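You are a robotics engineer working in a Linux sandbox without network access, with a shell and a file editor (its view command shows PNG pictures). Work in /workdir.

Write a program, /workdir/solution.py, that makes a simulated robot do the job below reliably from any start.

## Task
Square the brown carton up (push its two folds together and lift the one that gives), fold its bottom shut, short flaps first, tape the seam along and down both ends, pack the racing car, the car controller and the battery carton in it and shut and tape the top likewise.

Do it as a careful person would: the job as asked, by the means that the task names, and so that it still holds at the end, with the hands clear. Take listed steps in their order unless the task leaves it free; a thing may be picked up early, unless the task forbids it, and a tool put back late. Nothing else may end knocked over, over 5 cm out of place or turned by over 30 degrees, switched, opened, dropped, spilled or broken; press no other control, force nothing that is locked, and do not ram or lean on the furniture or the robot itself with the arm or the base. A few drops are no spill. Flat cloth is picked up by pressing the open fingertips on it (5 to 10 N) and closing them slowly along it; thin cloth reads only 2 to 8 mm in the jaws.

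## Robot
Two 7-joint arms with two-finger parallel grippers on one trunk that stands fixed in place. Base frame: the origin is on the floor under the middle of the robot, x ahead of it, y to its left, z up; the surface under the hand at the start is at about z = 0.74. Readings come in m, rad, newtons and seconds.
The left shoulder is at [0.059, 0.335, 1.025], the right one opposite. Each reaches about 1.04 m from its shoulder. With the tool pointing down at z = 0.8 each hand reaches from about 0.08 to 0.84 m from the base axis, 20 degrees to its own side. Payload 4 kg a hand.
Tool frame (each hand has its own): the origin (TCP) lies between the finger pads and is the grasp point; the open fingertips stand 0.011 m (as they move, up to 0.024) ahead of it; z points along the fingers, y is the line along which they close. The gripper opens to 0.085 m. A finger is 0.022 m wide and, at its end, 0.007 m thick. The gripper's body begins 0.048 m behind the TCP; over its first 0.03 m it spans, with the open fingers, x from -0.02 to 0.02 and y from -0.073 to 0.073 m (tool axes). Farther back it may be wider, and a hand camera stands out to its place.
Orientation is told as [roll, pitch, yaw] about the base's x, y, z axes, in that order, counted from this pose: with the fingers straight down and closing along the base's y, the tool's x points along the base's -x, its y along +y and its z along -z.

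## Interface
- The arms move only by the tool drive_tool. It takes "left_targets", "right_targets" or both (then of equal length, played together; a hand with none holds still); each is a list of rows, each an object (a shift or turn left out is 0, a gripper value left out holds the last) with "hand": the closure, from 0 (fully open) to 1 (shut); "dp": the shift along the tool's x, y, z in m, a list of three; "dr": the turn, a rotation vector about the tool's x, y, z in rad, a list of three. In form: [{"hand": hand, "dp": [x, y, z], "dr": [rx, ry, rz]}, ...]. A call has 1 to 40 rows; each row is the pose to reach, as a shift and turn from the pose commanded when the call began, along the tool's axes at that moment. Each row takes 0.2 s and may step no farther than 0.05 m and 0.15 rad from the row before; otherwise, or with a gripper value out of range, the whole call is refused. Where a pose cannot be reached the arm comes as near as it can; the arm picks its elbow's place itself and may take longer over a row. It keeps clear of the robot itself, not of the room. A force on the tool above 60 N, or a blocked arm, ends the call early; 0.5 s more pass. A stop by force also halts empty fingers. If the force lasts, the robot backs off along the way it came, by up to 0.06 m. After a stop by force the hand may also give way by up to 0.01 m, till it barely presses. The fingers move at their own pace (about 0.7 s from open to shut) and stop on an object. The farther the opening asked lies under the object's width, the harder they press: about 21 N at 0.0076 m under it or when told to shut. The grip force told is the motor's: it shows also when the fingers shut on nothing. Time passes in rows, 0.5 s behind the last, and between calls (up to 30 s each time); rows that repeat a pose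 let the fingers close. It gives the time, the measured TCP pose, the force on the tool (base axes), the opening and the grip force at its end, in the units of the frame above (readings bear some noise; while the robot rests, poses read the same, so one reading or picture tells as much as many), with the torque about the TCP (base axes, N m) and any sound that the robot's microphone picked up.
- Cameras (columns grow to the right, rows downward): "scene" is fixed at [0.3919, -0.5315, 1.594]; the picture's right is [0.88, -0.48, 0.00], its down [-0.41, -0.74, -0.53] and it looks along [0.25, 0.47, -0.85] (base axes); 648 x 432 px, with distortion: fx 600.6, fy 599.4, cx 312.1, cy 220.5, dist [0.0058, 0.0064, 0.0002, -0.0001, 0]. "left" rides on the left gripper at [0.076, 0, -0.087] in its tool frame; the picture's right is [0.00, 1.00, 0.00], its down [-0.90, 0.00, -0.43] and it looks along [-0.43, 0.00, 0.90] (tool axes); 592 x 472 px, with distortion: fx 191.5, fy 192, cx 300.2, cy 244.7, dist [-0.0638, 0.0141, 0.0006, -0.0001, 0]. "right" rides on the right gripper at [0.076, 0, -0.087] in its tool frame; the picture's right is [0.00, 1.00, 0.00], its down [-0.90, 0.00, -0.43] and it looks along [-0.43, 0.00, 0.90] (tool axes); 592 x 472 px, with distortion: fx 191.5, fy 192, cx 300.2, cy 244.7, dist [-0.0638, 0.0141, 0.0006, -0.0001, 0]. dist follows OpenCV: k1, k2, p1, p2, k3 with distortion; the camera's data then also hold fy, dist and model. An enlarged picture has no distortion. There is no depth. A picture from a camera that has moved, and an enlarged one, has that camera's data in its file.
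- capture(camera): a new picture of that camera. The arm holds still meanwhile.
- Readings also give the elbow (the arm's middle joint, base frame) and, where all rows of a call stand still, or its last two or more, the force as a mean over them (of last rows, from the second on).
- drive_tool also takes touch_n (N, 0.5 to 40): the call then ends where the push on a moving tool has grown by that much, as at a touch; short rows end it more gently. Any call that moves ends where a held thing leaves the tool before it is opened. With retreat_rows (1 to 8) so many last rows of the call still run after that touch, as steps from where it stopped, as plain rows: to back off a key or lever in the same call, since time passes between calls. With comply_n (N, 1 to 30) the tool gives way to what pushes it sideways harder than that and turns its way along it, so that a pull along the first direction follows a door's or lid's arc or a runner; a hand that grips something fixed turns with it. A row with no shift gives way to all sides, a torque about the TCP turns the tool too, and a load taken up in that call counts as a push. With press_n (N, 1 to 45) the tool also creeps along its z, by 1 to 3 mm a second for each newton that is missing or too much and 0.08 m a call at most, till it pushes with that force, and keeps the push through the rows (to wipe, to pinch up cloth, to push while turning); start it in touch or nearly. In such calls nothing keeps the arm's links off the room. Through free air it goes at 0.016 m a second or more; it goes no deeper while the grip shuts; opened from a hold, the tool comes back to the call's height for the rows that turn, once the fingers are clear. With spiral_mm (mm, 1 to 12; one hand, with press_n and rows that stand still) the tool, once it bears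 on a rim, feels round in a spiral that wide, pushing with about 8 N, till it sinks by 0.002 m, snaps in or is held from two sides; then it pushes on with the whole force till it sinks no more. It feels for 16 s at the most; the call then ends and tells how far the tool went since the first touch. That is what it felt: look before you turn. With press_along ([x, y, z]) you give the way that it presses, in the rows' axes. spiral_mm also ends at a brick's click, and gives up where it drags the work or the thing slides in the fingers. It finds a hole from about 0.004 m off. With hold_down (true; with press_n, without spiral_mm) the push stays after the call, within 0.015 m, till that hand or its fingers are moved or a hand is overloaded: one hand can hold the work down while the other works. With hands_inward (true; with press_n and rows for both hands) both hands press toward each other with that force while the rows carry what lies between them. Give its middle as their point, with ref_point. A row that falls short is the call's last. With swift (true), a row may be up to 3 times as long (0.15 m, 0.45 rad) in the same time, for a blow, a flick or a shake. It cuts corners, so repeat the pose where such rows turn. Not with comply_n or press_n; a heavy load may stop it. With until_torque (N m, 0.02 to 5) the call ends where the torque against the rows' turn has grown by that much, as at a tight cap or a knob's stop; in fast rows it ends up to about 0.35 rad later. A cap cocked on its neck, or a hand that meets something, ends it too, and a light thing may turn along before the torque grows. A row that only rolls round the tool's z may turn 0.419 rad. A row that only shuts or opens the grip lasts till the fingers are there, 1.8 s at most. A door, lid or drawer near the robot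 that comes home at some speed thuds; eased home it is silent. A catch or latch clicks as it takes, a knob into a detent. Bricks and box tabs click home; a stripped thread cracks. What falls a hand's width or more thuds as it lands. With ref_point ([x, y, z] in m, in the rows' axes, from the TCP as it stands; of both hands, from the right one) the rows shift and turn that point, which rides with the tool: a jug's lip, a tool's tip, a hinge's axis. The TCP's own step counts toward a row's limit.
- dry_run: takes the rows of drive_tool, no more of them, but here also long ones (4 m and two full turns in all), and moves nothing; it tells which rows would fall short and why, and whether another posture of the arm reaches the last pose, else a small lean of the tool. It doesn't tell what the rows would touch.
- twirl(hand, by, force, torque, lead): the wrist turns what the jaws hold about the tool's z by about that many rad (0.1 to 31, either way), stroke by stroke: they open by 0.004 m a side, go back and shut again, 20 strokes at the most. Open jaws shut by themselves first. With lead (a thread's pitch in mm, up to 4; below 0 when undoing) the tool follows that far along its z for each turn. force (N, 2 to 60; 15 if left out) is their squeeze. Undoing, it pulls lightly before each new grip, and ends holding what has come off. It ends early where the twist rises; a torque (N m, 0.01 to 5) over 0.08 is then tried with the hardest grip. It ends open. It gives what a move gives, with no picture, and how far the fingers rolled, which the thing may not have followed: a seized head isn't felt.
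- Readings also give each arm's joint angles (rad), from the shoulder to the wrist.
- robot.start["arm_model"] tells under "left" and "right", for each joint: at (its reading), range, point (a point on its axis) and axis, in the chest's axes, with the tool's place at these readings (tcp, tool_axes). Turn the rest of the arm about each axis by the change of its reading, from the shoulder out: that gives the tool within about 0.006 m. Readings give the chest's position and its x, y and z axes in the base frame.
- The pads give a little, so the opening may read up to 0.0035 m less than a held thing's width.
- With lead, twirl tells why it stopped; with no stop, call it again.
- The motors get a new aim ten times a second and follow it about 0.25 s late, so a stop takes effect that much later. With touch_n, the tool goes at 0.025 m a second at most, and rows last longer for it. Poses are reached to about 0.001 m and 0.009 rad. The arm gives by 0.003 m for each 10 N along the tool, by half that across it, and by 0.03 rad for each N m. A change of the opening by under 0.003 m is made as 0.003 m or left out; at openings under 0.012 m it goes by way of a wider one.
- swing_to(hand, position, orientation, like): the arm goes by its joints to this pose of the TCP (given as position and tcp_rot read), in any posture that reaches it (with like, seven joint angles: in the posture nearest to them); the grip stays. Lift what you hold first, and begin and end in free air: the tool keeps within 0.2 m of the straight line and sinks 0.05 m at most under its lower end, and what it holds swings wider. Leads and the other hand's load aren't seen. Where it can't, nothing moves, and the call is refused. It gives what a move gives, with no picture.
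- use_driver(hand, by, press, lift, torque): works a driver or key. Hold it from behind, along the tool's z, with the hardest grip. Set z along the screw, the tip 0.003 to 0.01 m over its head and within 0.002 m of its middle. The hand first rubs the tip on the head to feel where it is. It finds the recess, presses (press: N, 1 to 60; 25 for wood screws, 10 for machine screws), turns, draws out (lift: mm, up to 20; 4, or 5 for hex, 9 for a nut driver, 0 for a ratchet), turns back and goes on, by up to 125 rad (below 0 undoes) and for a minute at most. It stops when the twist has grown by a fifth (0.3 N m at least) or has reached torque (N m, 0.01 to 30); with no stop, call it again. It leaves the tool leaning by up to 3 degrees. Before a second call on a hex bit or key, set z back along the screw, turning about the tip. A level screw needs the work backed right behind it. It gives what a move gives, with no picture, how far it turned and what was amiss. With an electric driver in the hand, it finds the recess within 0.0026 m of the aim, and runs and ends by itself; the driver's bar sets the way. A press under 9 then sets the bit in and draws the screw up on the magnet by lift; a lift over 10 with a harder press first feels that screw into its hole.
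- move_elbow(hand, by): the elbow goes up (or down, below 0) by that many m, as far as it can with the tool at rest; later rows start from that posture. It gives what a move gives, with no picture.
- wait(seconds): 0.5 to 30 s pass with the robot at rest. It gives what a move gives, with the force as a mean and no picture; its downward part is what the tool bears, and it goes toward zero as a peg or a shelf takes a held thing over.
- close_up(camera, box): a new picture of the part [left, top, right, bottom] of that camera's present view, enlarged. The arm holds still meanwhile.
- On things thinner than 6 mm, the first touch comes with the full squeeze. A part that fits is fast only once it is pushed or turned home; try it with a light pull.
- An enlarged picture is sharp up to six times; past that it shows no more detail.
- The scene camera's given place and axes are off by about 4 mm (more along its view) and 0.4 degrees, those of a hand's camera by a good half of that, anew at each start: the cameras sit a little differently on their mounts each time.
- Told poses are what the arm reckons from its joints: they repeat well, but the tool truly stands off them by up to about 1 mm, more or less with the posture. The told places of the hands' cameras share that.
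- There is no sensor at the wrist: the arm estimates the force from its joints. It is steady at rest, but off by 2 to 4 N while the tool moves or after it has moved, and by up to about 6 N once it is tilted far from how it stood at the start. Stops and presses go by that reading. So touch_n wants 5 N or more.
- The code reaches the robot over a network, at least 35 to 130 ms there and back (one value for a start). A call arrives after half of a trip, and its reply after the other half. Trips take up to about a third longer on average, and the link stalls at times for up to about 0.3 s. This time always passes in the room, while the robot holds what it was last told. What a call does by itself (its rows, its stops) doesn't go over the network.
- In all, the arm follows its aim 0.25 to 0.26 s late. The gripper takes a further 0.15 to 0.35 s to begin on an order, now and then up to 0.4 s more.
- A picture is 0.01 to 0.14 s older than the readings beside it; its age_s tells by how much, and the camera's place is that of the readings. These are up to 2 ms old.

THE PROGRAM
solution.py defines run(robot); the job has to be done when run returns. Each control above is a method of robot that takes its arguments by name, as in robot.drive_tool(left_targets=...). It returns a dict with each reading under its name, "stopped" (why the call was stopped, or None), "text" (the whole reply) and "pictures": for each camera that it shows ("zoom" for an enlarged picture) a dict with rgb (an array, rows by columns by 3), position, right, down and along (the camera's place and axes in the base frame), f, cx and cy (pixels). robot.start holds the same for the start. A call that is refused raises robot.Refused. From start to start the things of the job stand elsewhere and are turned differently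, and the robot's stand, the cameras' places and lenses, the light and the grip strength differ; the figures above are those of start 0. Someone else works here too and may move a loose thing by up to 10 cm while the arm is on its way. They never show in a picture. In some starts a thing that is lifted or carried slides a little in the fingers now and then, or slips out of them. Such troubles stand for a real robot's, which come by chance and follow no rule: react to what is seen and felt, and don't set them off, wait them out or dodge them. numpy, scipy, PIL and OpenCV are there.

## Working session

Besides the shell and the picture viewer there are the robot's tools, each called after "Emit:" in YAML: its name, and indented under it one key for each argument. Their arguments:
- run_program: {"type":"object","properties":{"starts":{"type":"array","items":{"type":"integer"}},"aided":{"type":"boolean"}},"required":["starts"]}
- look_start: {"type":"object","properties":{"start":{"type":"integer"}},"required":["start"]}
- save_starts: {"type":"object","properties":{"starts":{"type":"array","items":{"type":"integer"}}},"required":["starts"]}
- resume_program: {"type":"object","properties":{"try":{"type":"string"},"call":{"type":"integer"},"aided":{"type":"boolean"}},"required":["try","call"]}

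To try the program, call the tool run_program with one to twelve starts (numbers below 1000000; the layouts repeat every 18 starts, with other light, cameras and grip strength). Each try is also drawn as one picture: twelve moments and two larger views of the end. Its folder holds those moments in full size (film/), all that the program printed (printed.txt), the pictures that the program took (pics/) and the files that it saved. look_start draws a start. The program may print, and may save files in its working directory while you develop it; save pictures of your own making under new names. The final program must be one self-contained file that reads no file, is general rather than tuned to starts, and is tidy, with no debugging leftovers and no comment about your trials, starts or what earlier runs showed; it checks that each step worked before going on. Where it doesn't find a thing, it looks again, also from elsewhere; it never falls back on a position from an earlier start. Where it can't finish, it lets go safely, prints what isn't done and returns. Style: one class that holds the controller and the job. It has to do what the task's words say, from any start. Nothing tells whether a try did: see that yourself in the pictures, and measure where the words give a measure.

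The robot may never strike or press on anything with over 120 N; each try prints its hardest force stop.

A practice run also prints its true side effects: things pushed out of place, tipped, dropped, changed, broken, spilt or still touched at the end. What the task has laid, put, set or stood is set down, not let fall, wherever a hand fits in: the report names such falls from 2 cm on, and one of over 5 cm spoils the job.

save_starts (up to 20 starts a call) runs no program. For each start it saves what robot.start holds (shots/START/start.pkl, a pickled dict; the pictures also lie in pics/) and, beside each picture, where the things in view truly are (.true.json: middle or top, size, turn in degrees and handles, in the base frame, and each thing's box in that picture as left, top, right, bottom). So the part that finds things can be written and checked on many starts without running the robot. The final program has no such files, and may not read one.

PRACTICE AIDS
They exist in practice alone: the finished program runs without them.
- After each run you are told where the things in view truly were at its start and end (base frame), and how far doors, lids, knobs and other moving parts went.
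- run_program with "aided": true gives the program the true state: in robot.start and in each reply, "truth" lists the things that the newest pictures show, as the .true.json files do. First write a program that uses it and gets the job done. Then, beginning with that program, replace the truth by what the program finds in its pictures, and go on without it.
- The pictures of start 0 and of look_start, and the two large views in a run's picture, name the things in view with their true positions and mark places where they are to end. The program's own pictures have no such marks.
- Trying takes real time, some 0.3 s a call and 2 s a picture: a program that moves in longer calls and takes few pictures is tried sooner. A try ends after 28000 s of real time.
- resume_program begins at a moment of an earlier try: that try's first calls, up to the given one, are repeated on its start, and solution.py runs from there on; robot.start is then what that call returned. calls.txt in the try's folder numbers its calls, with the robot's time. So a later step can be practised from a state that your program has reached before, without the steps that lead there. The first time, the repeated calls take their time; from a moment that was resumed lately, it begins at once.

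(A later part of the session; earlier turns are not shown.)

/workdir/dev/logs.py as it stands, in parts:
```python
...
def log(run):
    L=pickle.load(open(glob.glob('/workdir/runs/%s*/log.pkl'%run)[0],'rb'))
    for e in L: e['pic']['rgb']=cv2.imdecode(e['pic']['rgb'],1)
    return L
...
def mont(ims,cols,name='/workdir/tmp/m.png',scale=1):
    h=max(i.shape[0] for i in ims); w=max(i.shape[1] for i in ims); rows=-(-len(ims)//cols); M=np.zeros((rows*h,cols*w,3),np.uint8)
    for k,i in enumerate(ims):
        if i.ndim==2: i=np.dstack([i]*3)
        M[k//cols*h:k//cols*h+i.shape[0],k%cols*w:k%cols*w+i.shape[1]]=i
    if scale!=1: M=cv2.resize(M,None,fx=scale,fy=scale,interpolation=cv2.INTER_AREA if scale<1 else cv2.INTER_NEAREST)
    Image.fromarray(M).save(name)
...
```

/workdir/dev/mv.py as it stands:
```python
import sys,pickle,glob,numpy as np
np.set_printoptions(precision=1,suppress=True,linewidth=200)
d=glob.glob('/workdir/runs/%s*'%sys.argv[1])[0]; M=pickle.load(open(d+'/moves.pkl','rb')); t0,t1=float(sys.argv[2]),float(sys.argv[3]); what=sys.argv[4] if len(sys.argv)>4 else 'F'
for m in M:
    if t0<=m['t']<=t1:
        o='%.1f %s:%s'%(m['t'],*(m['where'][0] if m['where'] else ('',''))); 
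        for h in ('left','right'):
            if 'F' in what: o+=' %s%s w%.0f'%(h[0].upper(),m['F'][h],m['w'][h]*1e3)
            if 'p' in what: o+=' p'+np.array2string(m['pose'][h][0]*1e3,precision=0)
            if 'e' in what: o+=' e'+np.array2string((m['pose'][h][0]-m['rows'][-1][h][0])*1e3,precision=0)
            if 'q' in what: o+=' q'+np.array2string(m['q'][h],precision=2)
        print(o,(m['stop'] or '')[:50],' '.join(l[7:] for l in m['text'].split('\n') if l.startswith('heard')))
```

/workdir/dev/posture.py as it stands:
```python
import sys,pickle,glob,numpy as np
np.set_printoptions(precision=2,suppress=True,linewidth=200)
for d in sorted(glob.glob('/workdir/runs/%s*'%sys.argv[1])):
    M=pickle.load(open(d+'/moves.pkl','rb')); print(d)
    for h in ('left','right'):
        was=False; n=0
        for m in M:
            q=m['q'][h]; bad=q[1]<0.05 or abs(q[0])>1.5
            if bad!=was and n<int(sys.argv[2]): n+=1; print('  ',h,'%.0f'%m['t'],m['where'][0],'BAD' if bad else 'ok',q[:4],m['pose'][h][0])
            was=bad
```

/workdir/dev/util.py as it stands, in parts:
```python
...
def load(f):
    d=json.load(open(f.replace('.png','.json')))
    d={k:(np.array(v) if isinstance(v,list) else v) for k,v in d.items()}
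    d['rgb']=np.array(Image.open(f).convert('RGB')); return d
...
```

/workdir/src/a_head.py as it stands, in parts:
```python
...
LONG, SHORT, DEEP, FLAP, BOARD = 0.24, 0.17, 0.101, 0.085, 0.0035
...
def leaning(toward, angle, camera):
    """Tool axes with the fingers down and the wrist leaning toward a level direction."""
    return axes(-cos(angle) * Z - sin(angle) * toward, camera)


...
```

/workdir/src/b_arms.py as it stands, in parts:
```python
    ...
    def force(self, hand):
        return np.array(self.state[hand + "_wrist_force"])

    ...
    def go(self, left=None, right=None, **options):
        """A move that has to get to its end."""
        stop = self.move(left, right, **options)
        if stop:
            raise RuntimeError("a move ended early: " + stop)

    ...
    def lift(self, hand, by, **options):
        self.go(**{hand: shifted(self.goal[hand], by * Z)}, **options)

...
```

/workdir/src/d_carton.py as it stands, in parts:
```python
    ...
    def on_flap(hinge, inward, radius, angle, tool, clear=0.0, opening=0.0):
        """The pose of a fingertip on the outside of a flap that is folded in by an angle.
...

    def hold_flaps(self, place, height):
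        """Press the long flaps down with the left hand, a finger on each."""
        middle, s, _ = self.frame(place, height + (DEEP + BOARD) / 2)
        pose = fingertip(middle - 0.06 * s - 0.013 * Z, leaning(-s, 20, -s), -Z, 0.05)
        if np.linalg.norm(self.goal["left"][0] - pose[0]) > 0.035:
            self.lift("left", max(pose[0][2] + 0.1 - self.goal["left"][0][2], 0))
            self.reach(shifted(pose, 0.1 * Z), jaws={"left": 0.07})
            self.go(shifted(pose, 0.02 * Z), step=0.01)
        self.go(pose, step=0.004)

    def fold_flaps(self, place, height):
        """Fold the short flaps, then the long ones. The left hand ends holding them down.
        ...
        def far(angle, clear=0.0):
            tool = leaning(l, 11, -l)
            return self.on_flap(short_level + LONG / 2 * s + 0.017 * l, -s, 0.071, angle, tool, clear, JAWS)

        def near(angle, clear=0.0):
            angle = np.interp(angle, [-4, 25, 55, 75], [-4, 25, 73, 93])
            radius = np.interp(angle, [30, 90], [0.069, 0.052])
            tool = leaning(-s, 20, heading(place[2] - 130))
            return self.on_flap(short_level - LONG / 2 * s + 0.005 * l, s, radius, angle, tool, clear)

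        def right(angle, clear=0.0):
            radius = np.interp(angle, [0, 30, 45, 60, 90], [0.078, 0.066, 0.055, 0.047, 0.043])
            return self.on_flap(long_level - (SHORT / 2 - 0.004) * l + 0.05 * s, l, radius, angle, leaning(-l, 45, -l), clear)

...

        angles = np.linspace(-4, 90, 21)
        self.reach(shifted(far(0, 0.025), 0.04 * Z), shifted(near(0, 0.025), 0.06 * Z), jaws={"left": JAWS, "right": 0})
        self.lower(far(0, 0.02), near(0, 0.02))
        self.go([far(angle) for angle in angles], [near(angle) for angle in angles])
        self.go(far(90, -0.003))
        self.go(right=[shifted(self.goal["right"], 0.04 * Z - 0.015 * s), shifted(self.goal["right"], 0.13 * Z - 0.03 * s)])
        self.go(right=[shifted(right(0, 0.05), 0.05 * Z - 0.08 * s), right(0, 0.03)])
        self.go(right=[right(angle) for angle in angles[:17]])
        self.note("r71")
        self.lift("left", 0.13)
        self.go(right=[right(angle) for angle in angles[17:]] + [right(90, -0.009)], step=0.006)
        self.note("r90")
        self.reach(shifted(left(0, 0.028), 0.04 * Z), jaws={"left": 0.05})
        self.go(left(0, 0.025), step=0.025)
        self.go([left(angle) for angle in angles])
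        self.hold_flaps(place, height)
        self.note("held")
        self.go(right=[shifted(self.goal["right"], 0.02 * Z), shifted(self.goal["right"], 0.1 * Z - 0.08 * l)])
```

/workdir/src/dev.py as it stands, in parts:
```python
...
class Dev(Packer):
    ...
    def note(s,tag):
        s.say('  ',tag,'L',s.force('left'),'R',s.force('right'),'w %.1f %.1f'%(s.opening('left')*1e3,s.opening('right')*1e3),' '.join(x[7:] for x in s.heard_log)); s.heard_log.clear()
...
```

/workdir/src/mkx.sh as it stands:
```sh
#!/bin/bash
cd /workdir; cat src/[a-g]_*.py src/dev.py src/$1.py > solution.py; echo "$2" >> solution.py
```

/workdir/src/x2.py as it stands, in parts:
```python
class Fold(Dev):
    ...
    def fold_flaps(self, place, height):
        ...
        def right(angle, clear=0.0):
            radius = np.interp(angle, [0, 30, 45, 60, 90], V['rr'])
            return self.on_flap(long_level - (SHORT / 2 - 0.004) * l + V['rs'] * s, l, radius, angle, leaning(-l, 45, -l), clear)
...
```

Emit:
resume_program:
  try: "059_start3"
  call: 97
  aided: true

```text
start 3: the program ran to its end; ended at 255 s after 36 calls; force stops 0; side effects: parcel back bottom is still touched; parcel front bottom is still touched; picture: runs/061_start3/film.png
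truly, at the start (base frame, m): brown carton middle [0.578, -0.166, 0.742], turned -74.0 degrees; racing car middle [0.471, 0.037, 0.758], turned 15.0 degrees; brown carton inside top [0.535, -0.178, 0.828], turned -74.0 degrees; car controller middle [0.657, 0.078, 0.756], turned 9.0 degrees; battery carton middle [0.759, 0.078, 0.766], turned -78.0 degrees; spoiler middle [0.615, 0.205, 0.771], turned -90.0 degrees; brown carton left bottom flap middle [0.482, -0.157, 0.749], turned to 0.0 degrees (shut 90.0, open 0.0); brown carton front bottom flap middle [0.488, -0.191, 0.742], turned to 0.0 degrees (shut 90.0, open 0.0); lamp bar middle [0.57, 0.278, 0.76], turned -90.0 degrees; brown carton left wall middle [0.569, -0.132, 0.749], turned to 2.0 degrees (shut 90.0, open 0.0); brown carton back bottom flap middle [0.535, -0.355, 0.752], turned to 0.0 degrees (shut 90.0, open 0.0); bumper middle [0.57, 0.342, 0.762], turned -90.0 degrees; aerial tube middle [0.65, 0.335, 0.818], turned -90.0 degrees; brown carton right bottom flap middle [0.548, -0.388, 0.745], turned to -0.0 degrees (shut 90.0, open 0.0); brown carton back wall middle [0.625, -0.329, 0.752], turned to 178.0 degrees (shut 90.0, open 0.0); bumper middle [0.57, 0.392, 0.762], turned -90.0 degrees
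truly, at the end (base frame, m): brown carton middle [0.459, -0.052, 0.876], turned -155.0 degrees; racing car middle [0.381, 0.492, 0.758], turned 0.0 degrees; brown carton inside top [0.496, -0.131, 0.921], turned -155.0 degrees; car controller middle [0.375, 0.401, 0.756], turned 0.0 degrees; battery carton middle [0.375, 0.311, 0.766], turned 180.0 degrees; brown carton right bottom flap middle [0.422, -0.167, 0.923], turned to 90.0 degrees (shut 90.0, open 0.0); brown carton back bottom flap middle [0.508, -0.173, 0.927], turned to 90.3 degrees (shut 90.0, open 0.0); brown carton front bottom flap middle [0.477, -0.091, 0.927], turned to 90.3 degrees (shut 90.0, open 0.0); brown carton right wall middle [0.383, -0.184, 0.876], turned to 87.7 degrees (shut 90.0, open 0.0); brown carton back wall middle [0.527, -0.212, 0.876], turned to 92.3 degrees (shut 90.0, open 0.0); brown carton left bottom flap middle [0.563, -0.097, 0.923], turned to 90.0 degrees (shut 90.0, open 0.0); brown carton right top flap middle [0.383, -0.184, 0.786], turned to -0.0 degrees (shut 90.0, open 0.0); brown carton left wall middle [0.603, -0.08, 0.876], turned to 87.7 degrees (shut 90.0, open 0.0); brown carton back top flap middle [0.526, -0.209, 0.783], turned to 3.9 degrees (shut 90.0, open 0.0); brown carton front top flap middle [0.459, -0.053, 0.783], turned to 0.8 degrees (shut 90.0, open 0.0); brown carton left top flap middle [0.603, -0.08, 0.786], turned to 0.0 degrees (shut 90.0, open 0.0)
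truly, parts that move: brown carton left bottom flap turns from 90 (shut) to 0 (open) degrees: 0 at the start, 0 to 97.7 on the way, 90 at the end; brown carton front bottom flap turns from 90 (shut) to 0 (open) degrees: 0 at the start, -1.5 to 90.3 on the way, 90.3 at the end; brown carton left wall turns from 90 (shut) to 0 (open) degrees: 2 at the start, 2 to 93.2 on the way, 87.7 at the end; brown carton back bottom flap turns from 90 (shut) to 0 (open) degrees: 0 at the start, -1.5 to 90.3 on the way, 90.3 at the end; brown carton right bottom flap turns from 90 (shut) to 0 (open) degrees: -0 at the start, -0 to 95.3 on the way, 90 at the end; brown carton back wall turns from 90 (shut) to 0 (open) degrees: 178 at the start, 86.8 to 178 on the way, 92.3 at the end; brown carton right wall turns from 90 (shut) to 0 (open) degrees: 89.7 at the start, 87.7 to 93.2 on the way, 87.7 at the end; brown carton back top flap turns from 90 (shut) to 0 (open) degrees: -0 at the start, -1.4 to 4.4 on the way, 3.9 at the end
start  box   0.0   0.0   0.0 z0.0 w90  L [ 1.1 -0.6 -0.7] R [ 0.6 -0.2  1.4]
s38    box  -3.7  -1.2   1.1 z0.0 w93 lb=34 rb=47 L [ 3.3 -0.9  0.4] R [ 0.2 -1.6  5.2]
s90    box  -4.5   5.3   1.1 z0.0 w92 ft=3 lb=90 rb=90 L [ 0.4 -1.7  1.9] R [ 2.  -1.5  3.1]
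up     box  -5.5   5.2   1.5 z0.0 w92 ft=3 lb=92 rb=92 L [ 0.  -1.5  2.6] R [ 1.4 -1.1 -0.1]
r15    box  -5.8   6.5   1.5 z0.0 w92 bb=11 ft=3 lb=93 rb=92 L [-1.2  1.5  2.6] R [ 1.  -4.3  2.1]
r34    box  -5.8   6.9   1.1 z0.0 w92 bb=28 ft=4 lb=93 rb=92 L [-1.1  2.   2.5] R [ 0.5 -4.2  4.9]
r52    box  -5.0  18.0   5.6 z0.0 w89 bb=39 ft=5 lb=93 rb=92 L [-0.9  1.3  2.3] R [ 1.6 -5.5  1.8]
r71    box  -4.6  18.1   5.8 z0.0 w89 bb=58 ft=5 lb=93 rb=92 L [-0.6  0.2  1.9] R [ 2.4 -1.8  9.6]
r90    box  -3.0   9.2   5.1 z0.0 w89 bb=87 bt=4 lb=98 rb=95 L [-1.6  3.6 -2.3] R [-0.5 -5.3 17.8]
lift   box  -3.1  12.8   5.3 z0.0 w89 bb=90 bt=2 ft=2 lb=90 rb=90 L [-0.  -0.7 -1. ] R [ 0.2 -0.9 14.4]
l24    box  -2.9   9.2   6.2 z0.0 w88 bb=90 bt=4 fb=25 lb=90 rb=90 L [-3.8  4.9  4.6] R [ 0.8 -4.3 13.2]
l57    box  -2.1  11.5   5.8 z0.0 w88 bb=90 bt=3 fb=57 ft=2 lb=90 rb=90 L [ 1.4 -0.1  6.2] R [ 0.1 -1.8 13. ]
l90    box  -2.1  11.5   5.8 z0.0 w88 bb=90 bt=3 fb=88 ft=2 lb=90 rb=90 L [1.9 1.7 4.9] R [ 0.3 -2.  12.9]
held   box  -2.4  10.6   5.8 z0.0 w88 bb=90 bt=3 fb=90 ft=2 lb=90 rb=90 L [ 1.1  2.5 18. ] R [ 0.9 -3.  12.6]
end    box  -2.4   9.3   5.6 z0.0 w88 bb=90 bt=4 fb=90 lb=90 rb=90 L [ 1.1  0.8 17.9] R [ 1.4 -1.9 -0.1]
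```

```bash
cd /workdir; sed -i 's/np.interp(angle, \[0, 30, 45, 60, 90\], V/np.interp(angle, [0, 35, 55, 90], V/' src/x2.py; src/mkx.sh x2 "V=dict(flean=6,fl=[0.024,0.024],nr=0.042,nlean=28,nl=0.005,rr=[0.078,0.070,0.043,0.039],rs=0.05,early=False)"
```

```text
(no output)
```

Emit:
resume_program:
  try: "059_start3"
  call: 97
  aided: true

```text
start 3: the program ran to its end; ended at 258 s after 36 calls; force stops 0; side effects: parcel back bottom is still touched; parcel front bottom is still touched; picture: runs/062_start3/film.png
truly, at the start (base frame, m): brown carton middle [0.578, -0.166, 0.742], turned -74.0 degrees; racing car middle [0.471, 0.037, 0.758], turned 15.0 degrees; brown carton inside top [0.535, -0.178, 0.828], turned -74.0 degrees; car controller middle [0.657, 0.078, 0.756], turned 9.0 degrees; battery carton middle [0.759, 0.078, 0.766], turned -78.0 degrees; spoiler middle [0.615, 0.205, 0.771], turned -90.0 degrees; brown carton left bottom flap middle [0.482, -0.157, 0.749], turned to 0.0 degrees (shut 90.0, open 0.0); brown carton front bottom flap middle [0.488, -0.191, 0.742], turned to 0.0 degrees (shut 90.0, open 0.0); lamp bar middle [0.57, 0.278, 0.76], turned -90.0 degrees; brown carton left wall middle [0.569, -0.132, 0.749], turned to 2.0 degrees (shut 90.0, open 0.0); brown carton back bottom flap middle [0.535, -0.355, 0.752], turned to 0.0 degrees (shut 90.0, open 0.0); bumper middle [0.57, 0.342, 0.762], turned -90.0 degrees; aerial tube middle [0.65, 0.335, 0.818], turned -90.0 degrees; brown carton right bottom flap middle [0.548, -0.388, 0.745], turned to -0.0 degrees (shut 90.0, open 0.0); brown carton back wall middle [0.625, -0.329, 0.752], turned to 178.0 degrees (shut 90.0, open 0.0); bumper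 middle [0.57, 0.392, 0.762], turned -90.0 degrees
truly, at the end (base frame, m): brown carton middle [0.466, -0.064, 0.876], turned -159.0 degrees; racing car middle [0.381, 0.492, 0.758], turned 0.0 degrees; brown carton inside top [0.497, -0.145, 0.921], turned -159.0 degrees; car controller middle [0.375, 0.401, 0.756], turned 0.0 degrees; battery carton middle [0.375, 0.311, 0.766], turned 180.0 degrees; brown carton right bottom flap middle [0.423, -0.174, 0.923], turned to 90.0 degrees (shut 90.0, open 0.0); brown carton front bottom flap middle [0.481, -0.105, 0.927], turned to 90.3 degrees (shut 90.0, open 0.0); brown carton back bottom flap middle [0.511, -0.187, 0.927], turned to 90.3 degrees (shut 90.0, open 0.0); brown carton right wall middle [0.382, -0.189, 0.876], turned to 89.5 degrees (shut 90.0, open 0.0); brown carton back wall middle [0.527, -0.227, 0.876], turned to 90.5 degrees (shut 90.0, open 0.0); brown carton left bottom flap middle [0.569, -0.117, 0.923], turned to 90.0 degrees (shut 90.0, open 0.0); brown carton right top flap middle [0.382, -0.189, 0.786], turned to -0.0 degrees (shut 90.0, open 0.0); brown carton left wall middle [0.61, -0.102, 0.876], turned to 89.5 degrees (shut 90.0, open 0.0); brown carton front top flap middle [0.466, -0.065, 0.783], turned to 0.4 degrees (shut 90.0, open 0.0); brown carton back top flap middle [0.526, -0.225, 0.783], turned to 2.5 degrees (shut 90.0, open 0.0); brown carton left top flap middle [0.61, -0.102, 0.786], turned to 0.0 degrees (shut 90.0, open 0.0)
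truly, parts that move: brown carton left bottom flap turns from 90 (shut) to 0 (open) degrees: 0 at the start, 0 to 92.5 on the way, 90 at the end; brown carton front bottom flap turns from 90 (shut) to 0 (open) degrees: 0 at the start, -1.5 to 90.3 on the way, 90.3 at the end; brown carton left wall turns from 90 (shut) to 0 (open) degrees: 2 at the start, 2 to 94 on the way, 89.5 at the end; brown carton back bottom flap turns from 90 (shut) to 0 (open) degrees: 0 at the start, -1.4 to 90.3 on the way, 90.3 at the end; brown carton right bottom flap turns from 90 (shut) to 0 (open) degrees: -0 at the start, -0 to 91.4 on the way, 90 at the end; brown carton back wall turns from 90 (shut) to 0 (open) degrees: 178 at the start, 86 to 178 on the way, 90.5 at the end; brown carton right wall turns from 90 (shut) to 0 (open) degrees: 89.7 at the start, 89.5 to 94 on the way, 89.5 at the end; brown carton back top flap turns from 90 (shut) to 0 (open) degrees: -0 at the start, -0.8 to 3.4 on the way, 2.5 at the end
start  box   0.0   0.0   0.0 z0.0 w90  L [ 1.3 -0.8 -0.6] R [0.8 0.2 1.1]
s38    box  -3.3  -3.4   0.0 z0.0 w94 lb=33 rb=47 L [3.6 0.3 1.2] R [ 1.  -0.8  5.4]
s90    box  -3.6   2.2  -0.6 z0.0 w92 ft=2 lb=90 rb=90 L [ 0.5 -1.5  1.7] R [ 1.7 -2.3  3.4]
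up     box  -3.9   1.6  -1.1 z0.0 w92 ft=2 lb=92 rb=91 L [ 0.5 -1.1  2.3] R [ 1.4 -1.1  0. ]
r15    box  -5.0   3.8  -0.6 z0.0 w92 bb=14 ft=3 lb=92 rb=91 L [-0.5  2.   2.7] R [ 0.8 -5.4  2. ]
r34    box  -4.8   4.1  -0.5 z0.0 w92 bb=32 ft=3 lb=92 rb=91 L [-0.6  1.6  2.6] R [ 2.5 -4.   5.1]
r52    box  -4.8   4.1  -0.5 z0.0 w92 bb=47 ft=3 lb=92 rb=91 L [-0.3  1.   2.3] R [-0.1 -3.4  8.8]
r71    box  -4.1   3.2  -0.9 z0.0 w92 bb=65 ft=3 lb=92 rb=91 L [-0.1 -0.4  2.3] R [ 1.2 -1.5  8.5]
r90    box  -4.5   1.9  -0.5 z0.0 w92 bb=90 ft=2 lb=92 rb=91 L [ 0.5 -3.2  1.9] R [ 0.5  2.  13.9]
lift   box  -4.8   1.0  -0.5 z0.0 w92 bb=90 bt=2 lb=90 rb=90 L [-0.2  0.5  0. ] R [ 0.3  0.1 14.3]
l24    box  -4.2  -5.7   1.5 z0.0 w90 bb=90 bt=3 fb=18 lb=90 rb=90 L [-1.7  4.5  5. ] R [-1.  -4.7 13.3]
l57    box  -4.3  -3.5   1.5 z0.0 w90 bb=90 bt=2 fb=51 lb=90 rb=90 L [1.7 0.6 5.7] R [-1.1 -1.9 13.2]
l90    box  -4.3  -3.5   1.5 z0.0 w90 bb=90 fb=88 lb=90 rb=90 L [1.3 0.9 4.3] R [-1.  -1.6 13.3]
held   box  -4.3  -3.5   1.5 z0.0 w90 bb=90 bt=2 fb=90 lb=90 rb=90 L [-0.2  1.9 18. ] R [-0.5 -2.8 13. ]
end    box  -3.7  -4.7   1.5 z0.0 w90 bb=90 bt=2 fb=90 lb=90 rb=90 L [ 0.1 -0.1 17.9] R [ 1.6 -0.3  0.3]
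```

```bash
cd /workdir; python - <<'E'
import re
p='src/d_carton.py'; t=open(p).read()
t=t.replace('''            tool = leaning(l, 11, -l)
            return self.on_flap(short_level + LONG / 2 * s + 0.017 * l, -s,''','''            tool = leaning(l, np.interp(angle, [0, 60], [11, 6]), -l)
            return self.on_flap(short_level + LONG / 2 * s + 0.024 * l, -s,''')
t=t.replace('''[0.069, 0.052])
            tool = leaning(-s, 20, heading''','''[0.069, 0.042])
            tool = leaning(-s, np.interp(angle, [0, 90], [20, 28]), heading''')
t=t.replace('''np.interp(angle, [0, 30, 45, 60, 90], [0.078, 0.066, 0.055, 0.047, 0.043])''','''np.interp(angle, [0, 35, 55, 90], [0.078, 0.071, 0.044, 0.040])''')
t=t.replace('''        self.go(right=[right(angle) for angle in angles[:17]])
        self.note("r71")
        self.lift("left", 0.13)
        self.go(right=[right(angle) for angle in angles[17:]] + [right(90, -0.009)], step=0.006)
        self.note("r90")
''','''        self.go(right=[right(angle) for angle in angles] + [right(90, -0.005), right(90, -0.009)])
        self.note("r90")
        self.lift("left", 0.13)
        self.presses("right")
''')
t=t.replace('''        self.go(pose, step=0.004)
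''','''        self.go(pose, step=0.004)
        self.presses("left")
''')
t=t.replace('''        self.note("held")
''','')
t=t.replace('''    def hold_flaps(self, place, height):''','''    def presses(self, hand):
        self.note("presses")
        if self.force(hand)[2] < 6:
            raise RuntimeError(f"the {hand} hand does not bear on the flaps")

    def hold_flaps(self, place, height):''')
open(p,'w').write(t)
E
python dev/posture.py 059 6 | grep -v right; python dev/mv.py 059_start7 380 440 pq | cut -c1-105
```

```text
/workdir/runs/059_start13
   left 534 ('find', 701) BAD [ 0.93 -0.34  1.24  2.04] [0.28 0.49 1.01]
/workdir/runs/059_start2
   left 433 ('find', 701) BAD [ 1.02 -0.39  0.96  2.13] [0.28 0.4  1.01]
   left 502 ('find', 704) ok [1.5  0.35 0.81 1.64] [0.31 0.   1.01]
   left 539 ('find', 701) BAD [ 0.93 -0.25  0.66  2.14] [0.28 0.31 1.01]
   left 540 ('take', 753) ok [0.85 0.1  0.87 2.05] [0.36 0.31 0.97]
/workdir/runs/059_start3
/workdir/runs/059_start4
   left 432 ('find', 701) BAD [ 0.93 -0.36  1.24  2.04] [0.28 0.49 1.01]
   left 437 ('take', 753) ok [0.55 0.81 1.75 1.89] [0.39 0.49 0.97]
   left 480 ('find', 701) BAD [ 0.95 -0.35  0.94  2.13] [0.28 0.4  1.01]
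   left 482 ('take', 753) ok [0.9  0.23 1.35 2.04] [0.36 0.4  0.97]
   left 518 ('find', 701) BAD [ 1.15 -0.32  0.8   2.14] [0.28 0.31 1.01]
   left 522 ('take', 753) ok [0.86 0.18 1.12 2.04] [0.37 0.31 0.97]
/workdir/runs/059_start6
/workdir/runs/059_start7
   left 400 ('find', 701) BAD [ 0.98 -0.41  1.22  2.05] [0.28 0.49 1.01]
380.7 turn_over:904 p[470. -40. 801.] q[ 0.67  1.1   0.48  2.22 -2.28  1.55  2.95] p[ 539. -246.  802.] q
381.9 turn_over:905 p[461. -27. 796.] q[ 0.7   1.14  0.55  2.24 -2.26  1.63  2.94] p[ 539. -252.  801.] q
383.5 turn_over:905 p[455. -10. 801.] q[ 0.67  1.13  0.57  2.28 -2.21  1.67  2.97] p[ 545. -270.  801.] q
386.0 turn_over:906 p[ 432.   56. 1000.] q[ 0.69  0.49  0.89  2.38 -1.71  1.45  2.64] p[ 567. -337. 1000.
390.0 turn:1246 p[ 400.  219. 1079.] q[ 1.27  0.17  1.14  1.66 -0.15  1.41  0.41] p[ 459. -481. 1079.] q[
393.5 look_for_carton:716 p[ 400.  219. 1079.] q[ 1.27  0.17  1.14  1.66 -0.15  1.41  0.41] p[ 524. -212.
394.5 look_for_carton:716 p[ 400.  219. 1079.] q[ 1.27  0.17  1.14  1.66 -0.15  1.42  0.41] p[ 528. -209.
398.3 pack:1154 p[ 400.  219. 1079.] q[ 1.26  0.17  1.14  1.66 -0.15  1.41  0.41] p[ 459. -480. 1079.] q[
400.5 find:701 p[ 278.  490. 1012.] q[ 0.98 -0.41  1.22  2.05  0.4   1.27  0.08] p[ 459. -480. 1079.] q[-
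406.0 take:753 p[394. 488. 966.] q[ 2.05 -0.29  2.4   1.88  0.22  1.06 -2.88] p[ 459. -480. 1079.] q[-0.7
407.4 take:754 p[393. 488. 832.] q[ 2.24 -0.52  2.62  2.08  0.43  0.64 -3.05] p[ 459. -480. 1079.] q[-0.7
410.7 take:762 p[394. 489. 766.] q[ 2.4  -0.65  2.82  2.12  0.47  0.43 -3.08] p[ 459. -480. 1079.] q[-0.7
412.6 take:763 p[394. 489. 767.] q[ 2.4  -0.65  2.82  2.13  0.47  0.43 -3.08] p[ 459. -480. 1079.] q[-0.7
413.5 pack:1169 p[393. 489. 836.] q[ 2.31 -0.49  2.71  2.08  0.34  0.64 -2.96] p[ 459. -480. 1079.] q[-0.
421.7 pack:1170 p[367.  71. 838.] q[ 3.01 -1.01  1.76  1.98  1.1   1.21 -0.48] p[ 459. -480. 1079.] q[-0.
423.1 pack:1171 p[367.  72. 973.] q[ 2.92 -0.83  1.54  1.78  0.83  1.45 -0.3 ] p[ 459. -480. 1079.] q[-0.
424.0 pack:1172 p[406.  30. 972.] q[ 3.06 -0.88  1.64  1.6   0.88  1.5  -0.24] p[ 459. -480. 1079.] q[-0.
426.4 let_go:1267 p[408.  31. 934.] q[ 3.06 -0.99  1.59  1.68  1.    1.49 -0.33] p[ 459. -480. 1079.] q[-
427.6 let_go:1271 p[408.  31. 934.] q[ 3.06 -0.99  1.59  1.67  1.    1.49 -0.33] p[ 459. -480. 1079.] q[-
428.8 let_go:1272 p[408.  31. 964.] q[ 3.06 -0.95  1.56  1.62  0.95  1.54 -0.3 ] p[ 459. -481. 1110.] q[-
430.1 let_go:1273 p[ 408.   32. 1061.] q[ 3.06 -0.77  1.59  1.4   0.78  1.67 -0.13] p[ 459. -481. 1109.] 
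432.0 let_go:1274 p[ 400.  221. 1079.] q[ 2.35 -0.59  1.39  1.66  0.58  1.59 -0.45] p[ 460. -480. 1080.] 
435.7 look_for_carton:716 p[ 400.  220. 1079.] q[ 2.35 -0.59  1.4   1.66  0.58  1.59 -0.45] p[ 529. -208.
```

```bash
cd /workdir; python - <<'E'
import pickle,numpy as np
np.set_printoptions(precision=2,suppress=True,linewidth=200)
M=pickle.load(open('runs/062_start3/moves.pkl','rb'))
for m in M[:9]: print('%.0f'%m['t'],m['q']['right'],m['pose']['right'][0])
import glob
for d in sorted(glob.glob('runs/059*')):
    M=pickle.load(open(d+'/moves.pkl','rb'))
    for h in ('left','right'):
        Q=np.array([m['q'][h] for m in M]); print(d[-8:],h,Q.min(0),Q.max(0))
E
```

```text
219 [-0.08 -0.26 -0.41  2.03 -0.13  1.   -2.19] [ 0.34 -0.2   1.07]
222 [-0.09 -0.18 -0.47  2.18 -0.1   0.78 -2.24] [ 0.34 -0.19  1.01]
225 [-0.09  0.   -0.56  2.17  0.1   0.55 -2.43] [ 0.41 -0.17  0.99]
228 [ 0.03  0.1  -0.51  2.26  0.41  0.33 -2.75] [ 0.42 -0.16  0.95]
228 [ 0.03  0.1  -0.5   2.26  0.42  0.33 -2.75] [ 0.42 -0.16  0.95]
230 [-0.06 -0.2  -0.45  2.02 -0.08  0.81 -2.24] [ 0.39 -0.17  1.08]
234 [-0.23  0.83 -0.03  0.98 -0.64  1.76 -1.01] [ 0.59 -0.25  1.01]
236 [-0.17  0.78 -0.04  1.11 -0.66  1.66 -1.02] [ 0.57 -0.21  1.01]
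237 [-0.13  0.76 -0.02  1.18 -0.68  1.6  -1.  ] [ 0.57 -0.19  1.  ]
_start13 left [-0.98 -1.16 -1.52  0.5  -2.37 -0.22 -2.64] [3.07 2.02 2.38 2.38 1.32 1.84 3.  ]
_start13 right [-1.38 -0.25 -1.18  0.58 -1.25  0.51 -2.7 ] [0.4  1.52 0.15 2.4  0.66 1.89 2.77]
9_start2 left [-1.18 -1.02 -1.78  0.5  -2.48 -0.17 -2.64] [3.06 2.03 2.52 2.44 1.62 1.8  2.99]
9_start2 right [-1.37 -0.26 -1.23  0.03 -1.33  0.24 -2.9 ] [0.81 1.54 0.98 2.39 0.62 1.95 2.26]
9_start3 left [-0.98  0.13 -1.53  0.54 -0.85 -0.24 -2.56] [0.87 2.05 0.13 2.27 1.03 1.71 2.57]
9_start3 right [-0.73 -0.25 -0.92  0.56 -1.25  0.48 -2.66] [0.55 1.23 0.18 2.18 0.56 1.97 2.82]
9_start4 left [-0.97 -0.36 -1.54  0.55 -2.39 -0.14 -2.61] [1.61 2.02 1.75 2.38 1.13 1.81 3.  ]
9_start4 right [-1.45 -0.26 -1.29  0.04 -1.21  0.17 -2.96] [0.46 1.56 0.   2.36 0.83 1.94 2.68]
9_start6 left [-0.98  0.18 -1.56  0.59 -0.34 -0.13 -2.74] [0.85 2.04 0.39 2.25 1.22 1.87 2.57]
9_start6 right [-1.47 -0.29 -1.2   0.28 -1.26  0.27 -2.64] [0.28 1.42 0.12 2.28 0.76 1.88 2.71]
9_start7 left [-0.95 -1.35 -1.54  0.45 -2.46 -0.14 -3.08] [3.06 2.02 2.82 2.38 1.36 1.95 2.98]
9_start7 right [-1.3  -0.25 -1.2   0.41 -1.3   0.48 -2.63] [0.47 1.53 0.28 2.29 0.54 1.95 2.88]
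```

```bash
cd /workdir; grep -n -B12 -A8 "slipped" runs/059_start6/dev.txt | tail -32 | cut -c1-170; python - <<'E'
import sys; sys.path.insert(0,'dev')
from logs import *
L=log('059_start6'); idx=[i for i,e in enumerate(L) if e['tag']=='gun' and e['truth'].get('red tape gun') and e['truth']['red tape gun']['centre'][2]<0.768]
print(idx[:8], L[idx[0]]['truth']['red tape gun'])
g=[i for i,e in enumerate(L) if e['tag']=='gun'][0]
mont([L[i]['pic']['rgb'][20:330,110:490] for i in idx[:3]+[g]],2,scale=1.6)
E
```

```text
132-t573    corner L [-2.2  0.9 12.4] R [ 4.1 -1.2  1.3] w 71.2 22.1 
133-t576    top L [-2.   0.9 12.2] R [ 4.8 -1.1  6.3] w 71.2 22.1 rip, rip
134-t578   STOP [('leave_flaps', 1070)] stopped in row 3 (left hand): the held thing 
135-t583    top2 L [-0.2 -0.3  0. ] R [ 3.2 -2.3  8.6] w 59.5 22.1 rip, rip, rip
136-t589    edge L [-2.2  1.8 15.5] R [ 3.2 -1.2  5.1] w 50.9 22.4 rip
137-t589 inhand #57 [ 2.7 -5.8 -0. ] mis 0.5 err [ 0.9  0.7 -1.1] true beta 1.7
138-t591    round L [-2.   1.6 14.4] R [ 2.4 -1.7 -2.5] w 50.9 22.1 
139-t592    in L [-1.1  0.2 13.9] R [-2.4 -5.2 -2.1] w 50.9 22.1 rip
140-t595    down L [-0.5  0.4 13.7] R [-3.5 -3.5 -1.4] w 50.9 22.4 rip
141-t596    cut50 L [-1.5  0.5 13.9] R [ 1.8 -3.1 -2.9] w 50.9 22.4 snap
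142-t602    off L [0.7 0.7 2.3] R [ 1.7 -1.3 -1.8] w 60.0 22.1 
143-t603   STOP [('return_gun', 1022)] stopped in row 5 (right hand): the held thing
144:t603 TROUBLE a move ended early: the tape gun slipped out of the fingers [('tape', 1236), ('return_gun', 1022)]
145-t609 STEP tape
146-t619 see #59 gun None err None mis 1000.0
147-t620 see #60 gun None err None mis 1000.0
148-t623 see #61 gun None err None mis 1000.0
149-t625 see #62 gun None err None mis 1000.0
150-t626 see #63 gun None err None mis 1000.0
151-t629 see #64 gun None err None mis 1000.0
152-t631 see #65 gun None err None mis 1000.0
[59, 60, 61, 62, 63, 64, 67, 68] {'name': 'red tape gun', 'centre': [0.576, -0.462, 0.767], 'size': [0.307, 0.125, 0.058], 'yaw': 35.0, 'tilt': 176, 'foot_top_z': [0.727, 0.808], 'handles': [[0.49, -0.501, 0.761]]}
```

View /workdir/tmp/m.png

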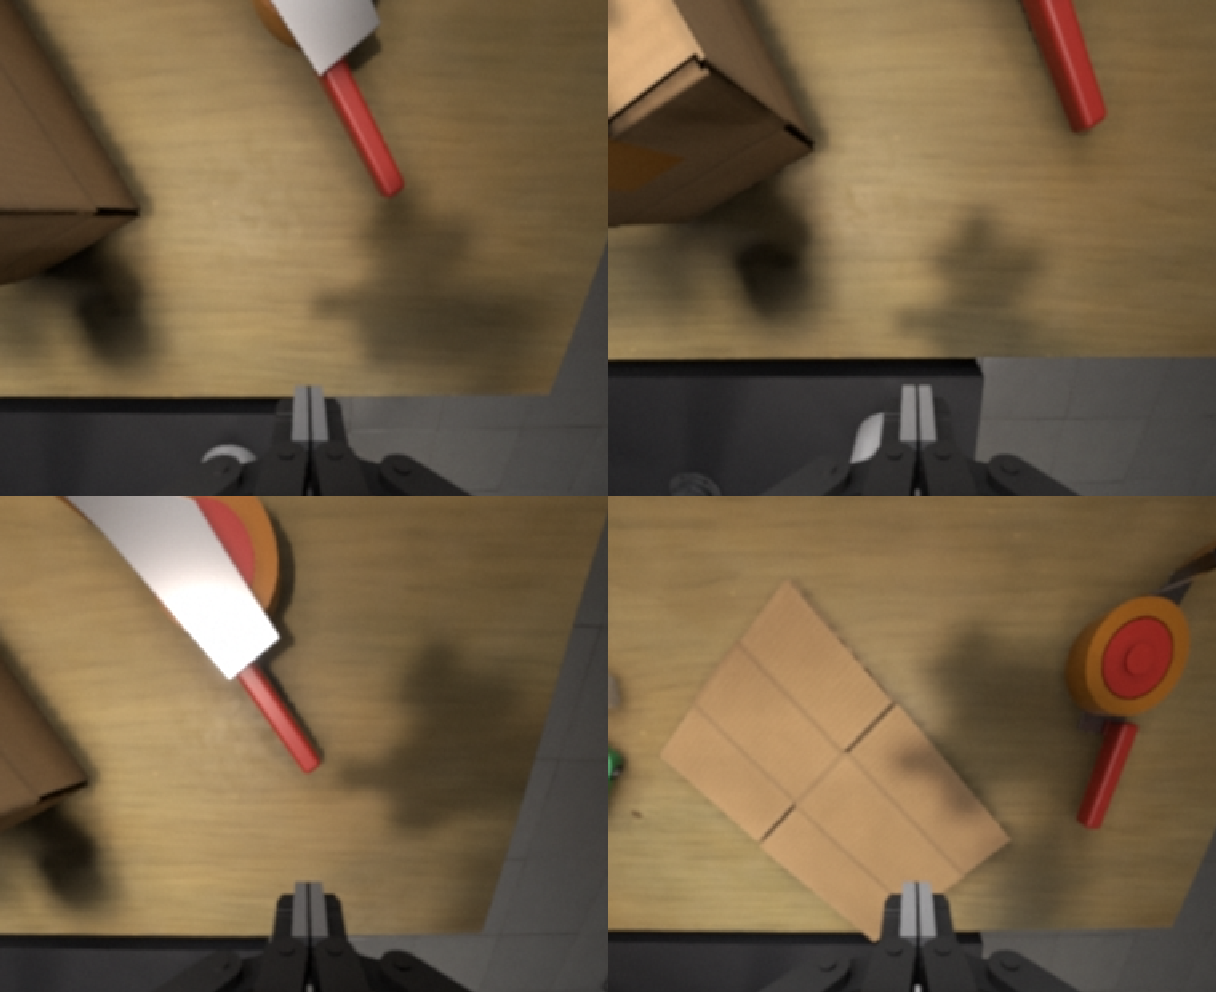

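```bash
cd /workdir; cat dev/per.py; cat dev/all_see.py; grep -n "t2[89][0-9]\|t3[0-2][0-9]" runs/059_start13/dev.txt | cut -c1-150 | head -40; python - <<'E'
import pickle,glob,collections,re
c=collections.Counter()
for d in glob.glob('/workdir/runs/05[6-9]*'):
    try: M=pickle.load(open(d+'/moves.pkl','rb'))
    except Exception: continue
    for m in M:
        if m['stop']: c[re.sub(r'[\d.]+','#',m['stop'])[:140]]+=1
for k,v in c.most_common(12): print(v,k)
E
```

```text
import sys,glob,time; sys.path.insert(0,'/workdir/dev')
from logs import *
exec(''.join(open(f).read() for f in sorted(glob.glob('/workdir/src/[a-g]_*.py'))))
np.set_printoptions(precision=1,suppress=True,linewidth=170)
class P(Packer):
    def __init__(s,L=None,quiet=True):
        class R: start=pickle.load(open('/workdir/shots/0/start.pkl','rb'))
        Packer.__init__(s,R); s.w=0; s.notes=[]
        if L is not None and 'mount' in L[0]:
            for h,idx in (('left',(0,2)),('right',(1,3))): s.calibrate(h,[s.dev(L[i]) for i in idx])
    def note(s,t): s.notes.append(t)
    def opening(s,h): return s.w
    def pose(s,h): return s.e['pose'][h] if hasattr(s,'e') else Packer.pose(s,h)
    def dev(s,e): s.e=e; s.w=e['w'][e['cam']]; return s.developed(e['cam'],e['pic'])
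def true_carton(T,shape):
    t=T.get('brown carton back wall'); A=np.array
    if t is None: return None
    if shape=='flat':
        ax=t['axis']; d=unit([ax[1],-ax[0],0]); c=A(t['pivot'])+0.205*d; return (c[0],c[1],bearing(d))
    a=unit(t['axis']); P=A(t['pivot']); v=A(t['centre'])-P
    d=Rotation.from_rotvec(a*0.00175/0.12).as_matrix()@unit(v-a*(v@a)); th=180-t['now']
    u=-cos(th)*d+sin(th)*np.cross(d,a); C=P+0.12*d-0.085*u
    return (C[0],C[1],bearing(d))
def err(p,t,per=180): return 'None' if p is None else '?' if t is None else str(np.array([(p[0]-t[0])*1e3,(p[1]-t[1])*1e3,wrap(p[2]-t[2],per)]))
def txy(t): return t and (*t['centre'][:2],t['yaw'])
def crop(s,pic,P3,r=45,k=3,mask=None):
    u,v=np.clip(s.project(pic,np.array(P3)),[r,r],[592-r,472-r]).astype(int); im=pic['rgb'][v-r:v+r,u-r:u+r]
    im=cv2.resize(im,None,fx=k,fy=k,interpolation=cv2.INTER_CUBIC)
    if mask is not None:
        m=cv2.resize(mask[v-r:v+r,u-r:u+r].astype(np.uint8),None,fx=k,fy=k,interpolation=cv2.INTER_NEAREST)
        cv2.drawContours(im,cv2.findContours(m,cv2.RETR_LIST,cv2.CHAIN_APPROX_NONE)[0],-1,(0,255,0),1)
    return im
"""re-run perception on logged pictures: all_see.py run [tagfilter]"""
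import sys,re; sys.path.insert(0,'/workdir/dev')
from per import *
for d in sorted(glob.glob('/workdir/runs/%s*'%sys.argv[1])):
    L=log(d.split('/')[-1]+'/../'+d.split('/')[-1]) if 0 else pickle.load(open(d+'/log.pkl','rb'))
    for e in L: e['pic']['rgb']=cv2.imdecode(e['pic']['rgb'],1)
    s=P(L); print(d)
    for i,e in enumerate(L):
        tags=[e['tag']] if i>3 else list(GOODS) if e['cam']=='left' else ['gun']
        for n in tags:
            if e['cam']=='scene' or not re.search(sys.argv[2] if len(sys.argv)>2 else '',n): continue
            T=e['truth']
            if n in GOODS:
                p=s.see_good(s.dev(e),n); print(' ',i,n[:7],err(p,txy(T.get(n))),'%.1f'%(s.misfit*1e3),'' if not p or p[3]==GOODS[n]['size'] else p[3],end=';')
            elif n=='gun':
                p=s.see_gun(s.dev(e)); print(' ',i,n,err(p,txy(T.get('red tape gun'))),'%.1f'%(s.misfit*1e3),end=';')
            elif n in SHAPES and 'guess' in e:
                p,ok=s.see_carton(s.dev(e),n,*e['guess']); print(' ',i,n,ok,err(p,true_carton(T,n),360 if n=='flat' else 180),s.support,end=';')
    print()
52:t280    held L [ 0.2  1.5 17.3] R [ 0.  -0.2 16.7] w 50.8 0.0 
53:t287 see #23 bottom up 0.492 -0.146 19 True err [-0.  -0.5 -0.1] sc 1.12 [ 3. 12. 12. 12.] 0.2 wall 91 z 0.876 ft=2
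54:t287 STEP tape
55:t293 see #24 gun 0.590 -0.565 28 err [-0.8 -1.6  0.3] mis 0.6
56:t296    hover [97.4  0.9] L [ 7.8  1.5 17.1] R [0.2 0.  1.2] w 50.8 52.5 
57:t296 hover #25 tape gun True err [-0.8 -1.6  0.3]
58:t301    took L [ 7.7  1.4 16.7] R [-4.2  0.8 10.3] w 50.8 22.0 
59:t301 inhand #26 [ 2.3 -2.1 -0.7] mis 0.5 err [-3.5  0.2 -2.8] true beta 0.2
60:t311 inhand #27 [ 3.1 -1.3 -0.1] mis 0.4 err [-2.7 -0.9 -3.1] true beta 0.5
61:t313 inhand #28 [2.5 1.3 1.7] mis 0.4 err [-2.8  0.1 -5.5] true beta 0.9
62:t315    pressed L [ 3.1 -0.4 16.2] R [ 2.6  2.8 -4.7] w 50.8 22.0 
63:t317    wall L [ 3.  -0.2 16.3] R [ 3.5  2.4 -3.8] w 51.3 22.0 
64:t319    corner L [ 3.1 -0.3 16.2] R [ 0.3  3.1 -1.9] w 51.3 22.0 
65:t322    top L [ 3.7 -1.  15.9] R [-0.1  4.   5.7] w 51.3 26.7 rip, rip
66:t328    top2 L [ 1.2 -0.4  0.4] R [-1.   4.  -0.3] w 60.3 23.2 rip, rip, rip
36 stopped in row # (left hand): the held thing left the tool; the commanded pose is now the measured one
27 left hand out of reach, approached as far as the arm can: row # (row #: joint # at its end (# is at the shoulder); short by # m and # rad)
13 stopped in row # (left hand): the force on the tool changed by as much as was asked; the commanded pose now lies on the row's line, as far a
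3 stopped in row # (right hand): the held thing left the tool; the commanded pose is now the measured one
2 right hand out of reach, approached as far as the arm can: row # (row #: joint # at its end (# is at the shoulder); short by # m and # rad)
1 left hand out of reach, approached as far as the arm can: row # (row #: the arm would meet the other arm; short by # m and # rad)
1 left hand out of reach, approached as far as the arm can: row # (row #: joint #, # at its end (# is at the shoulder); short by # m and # rad
```

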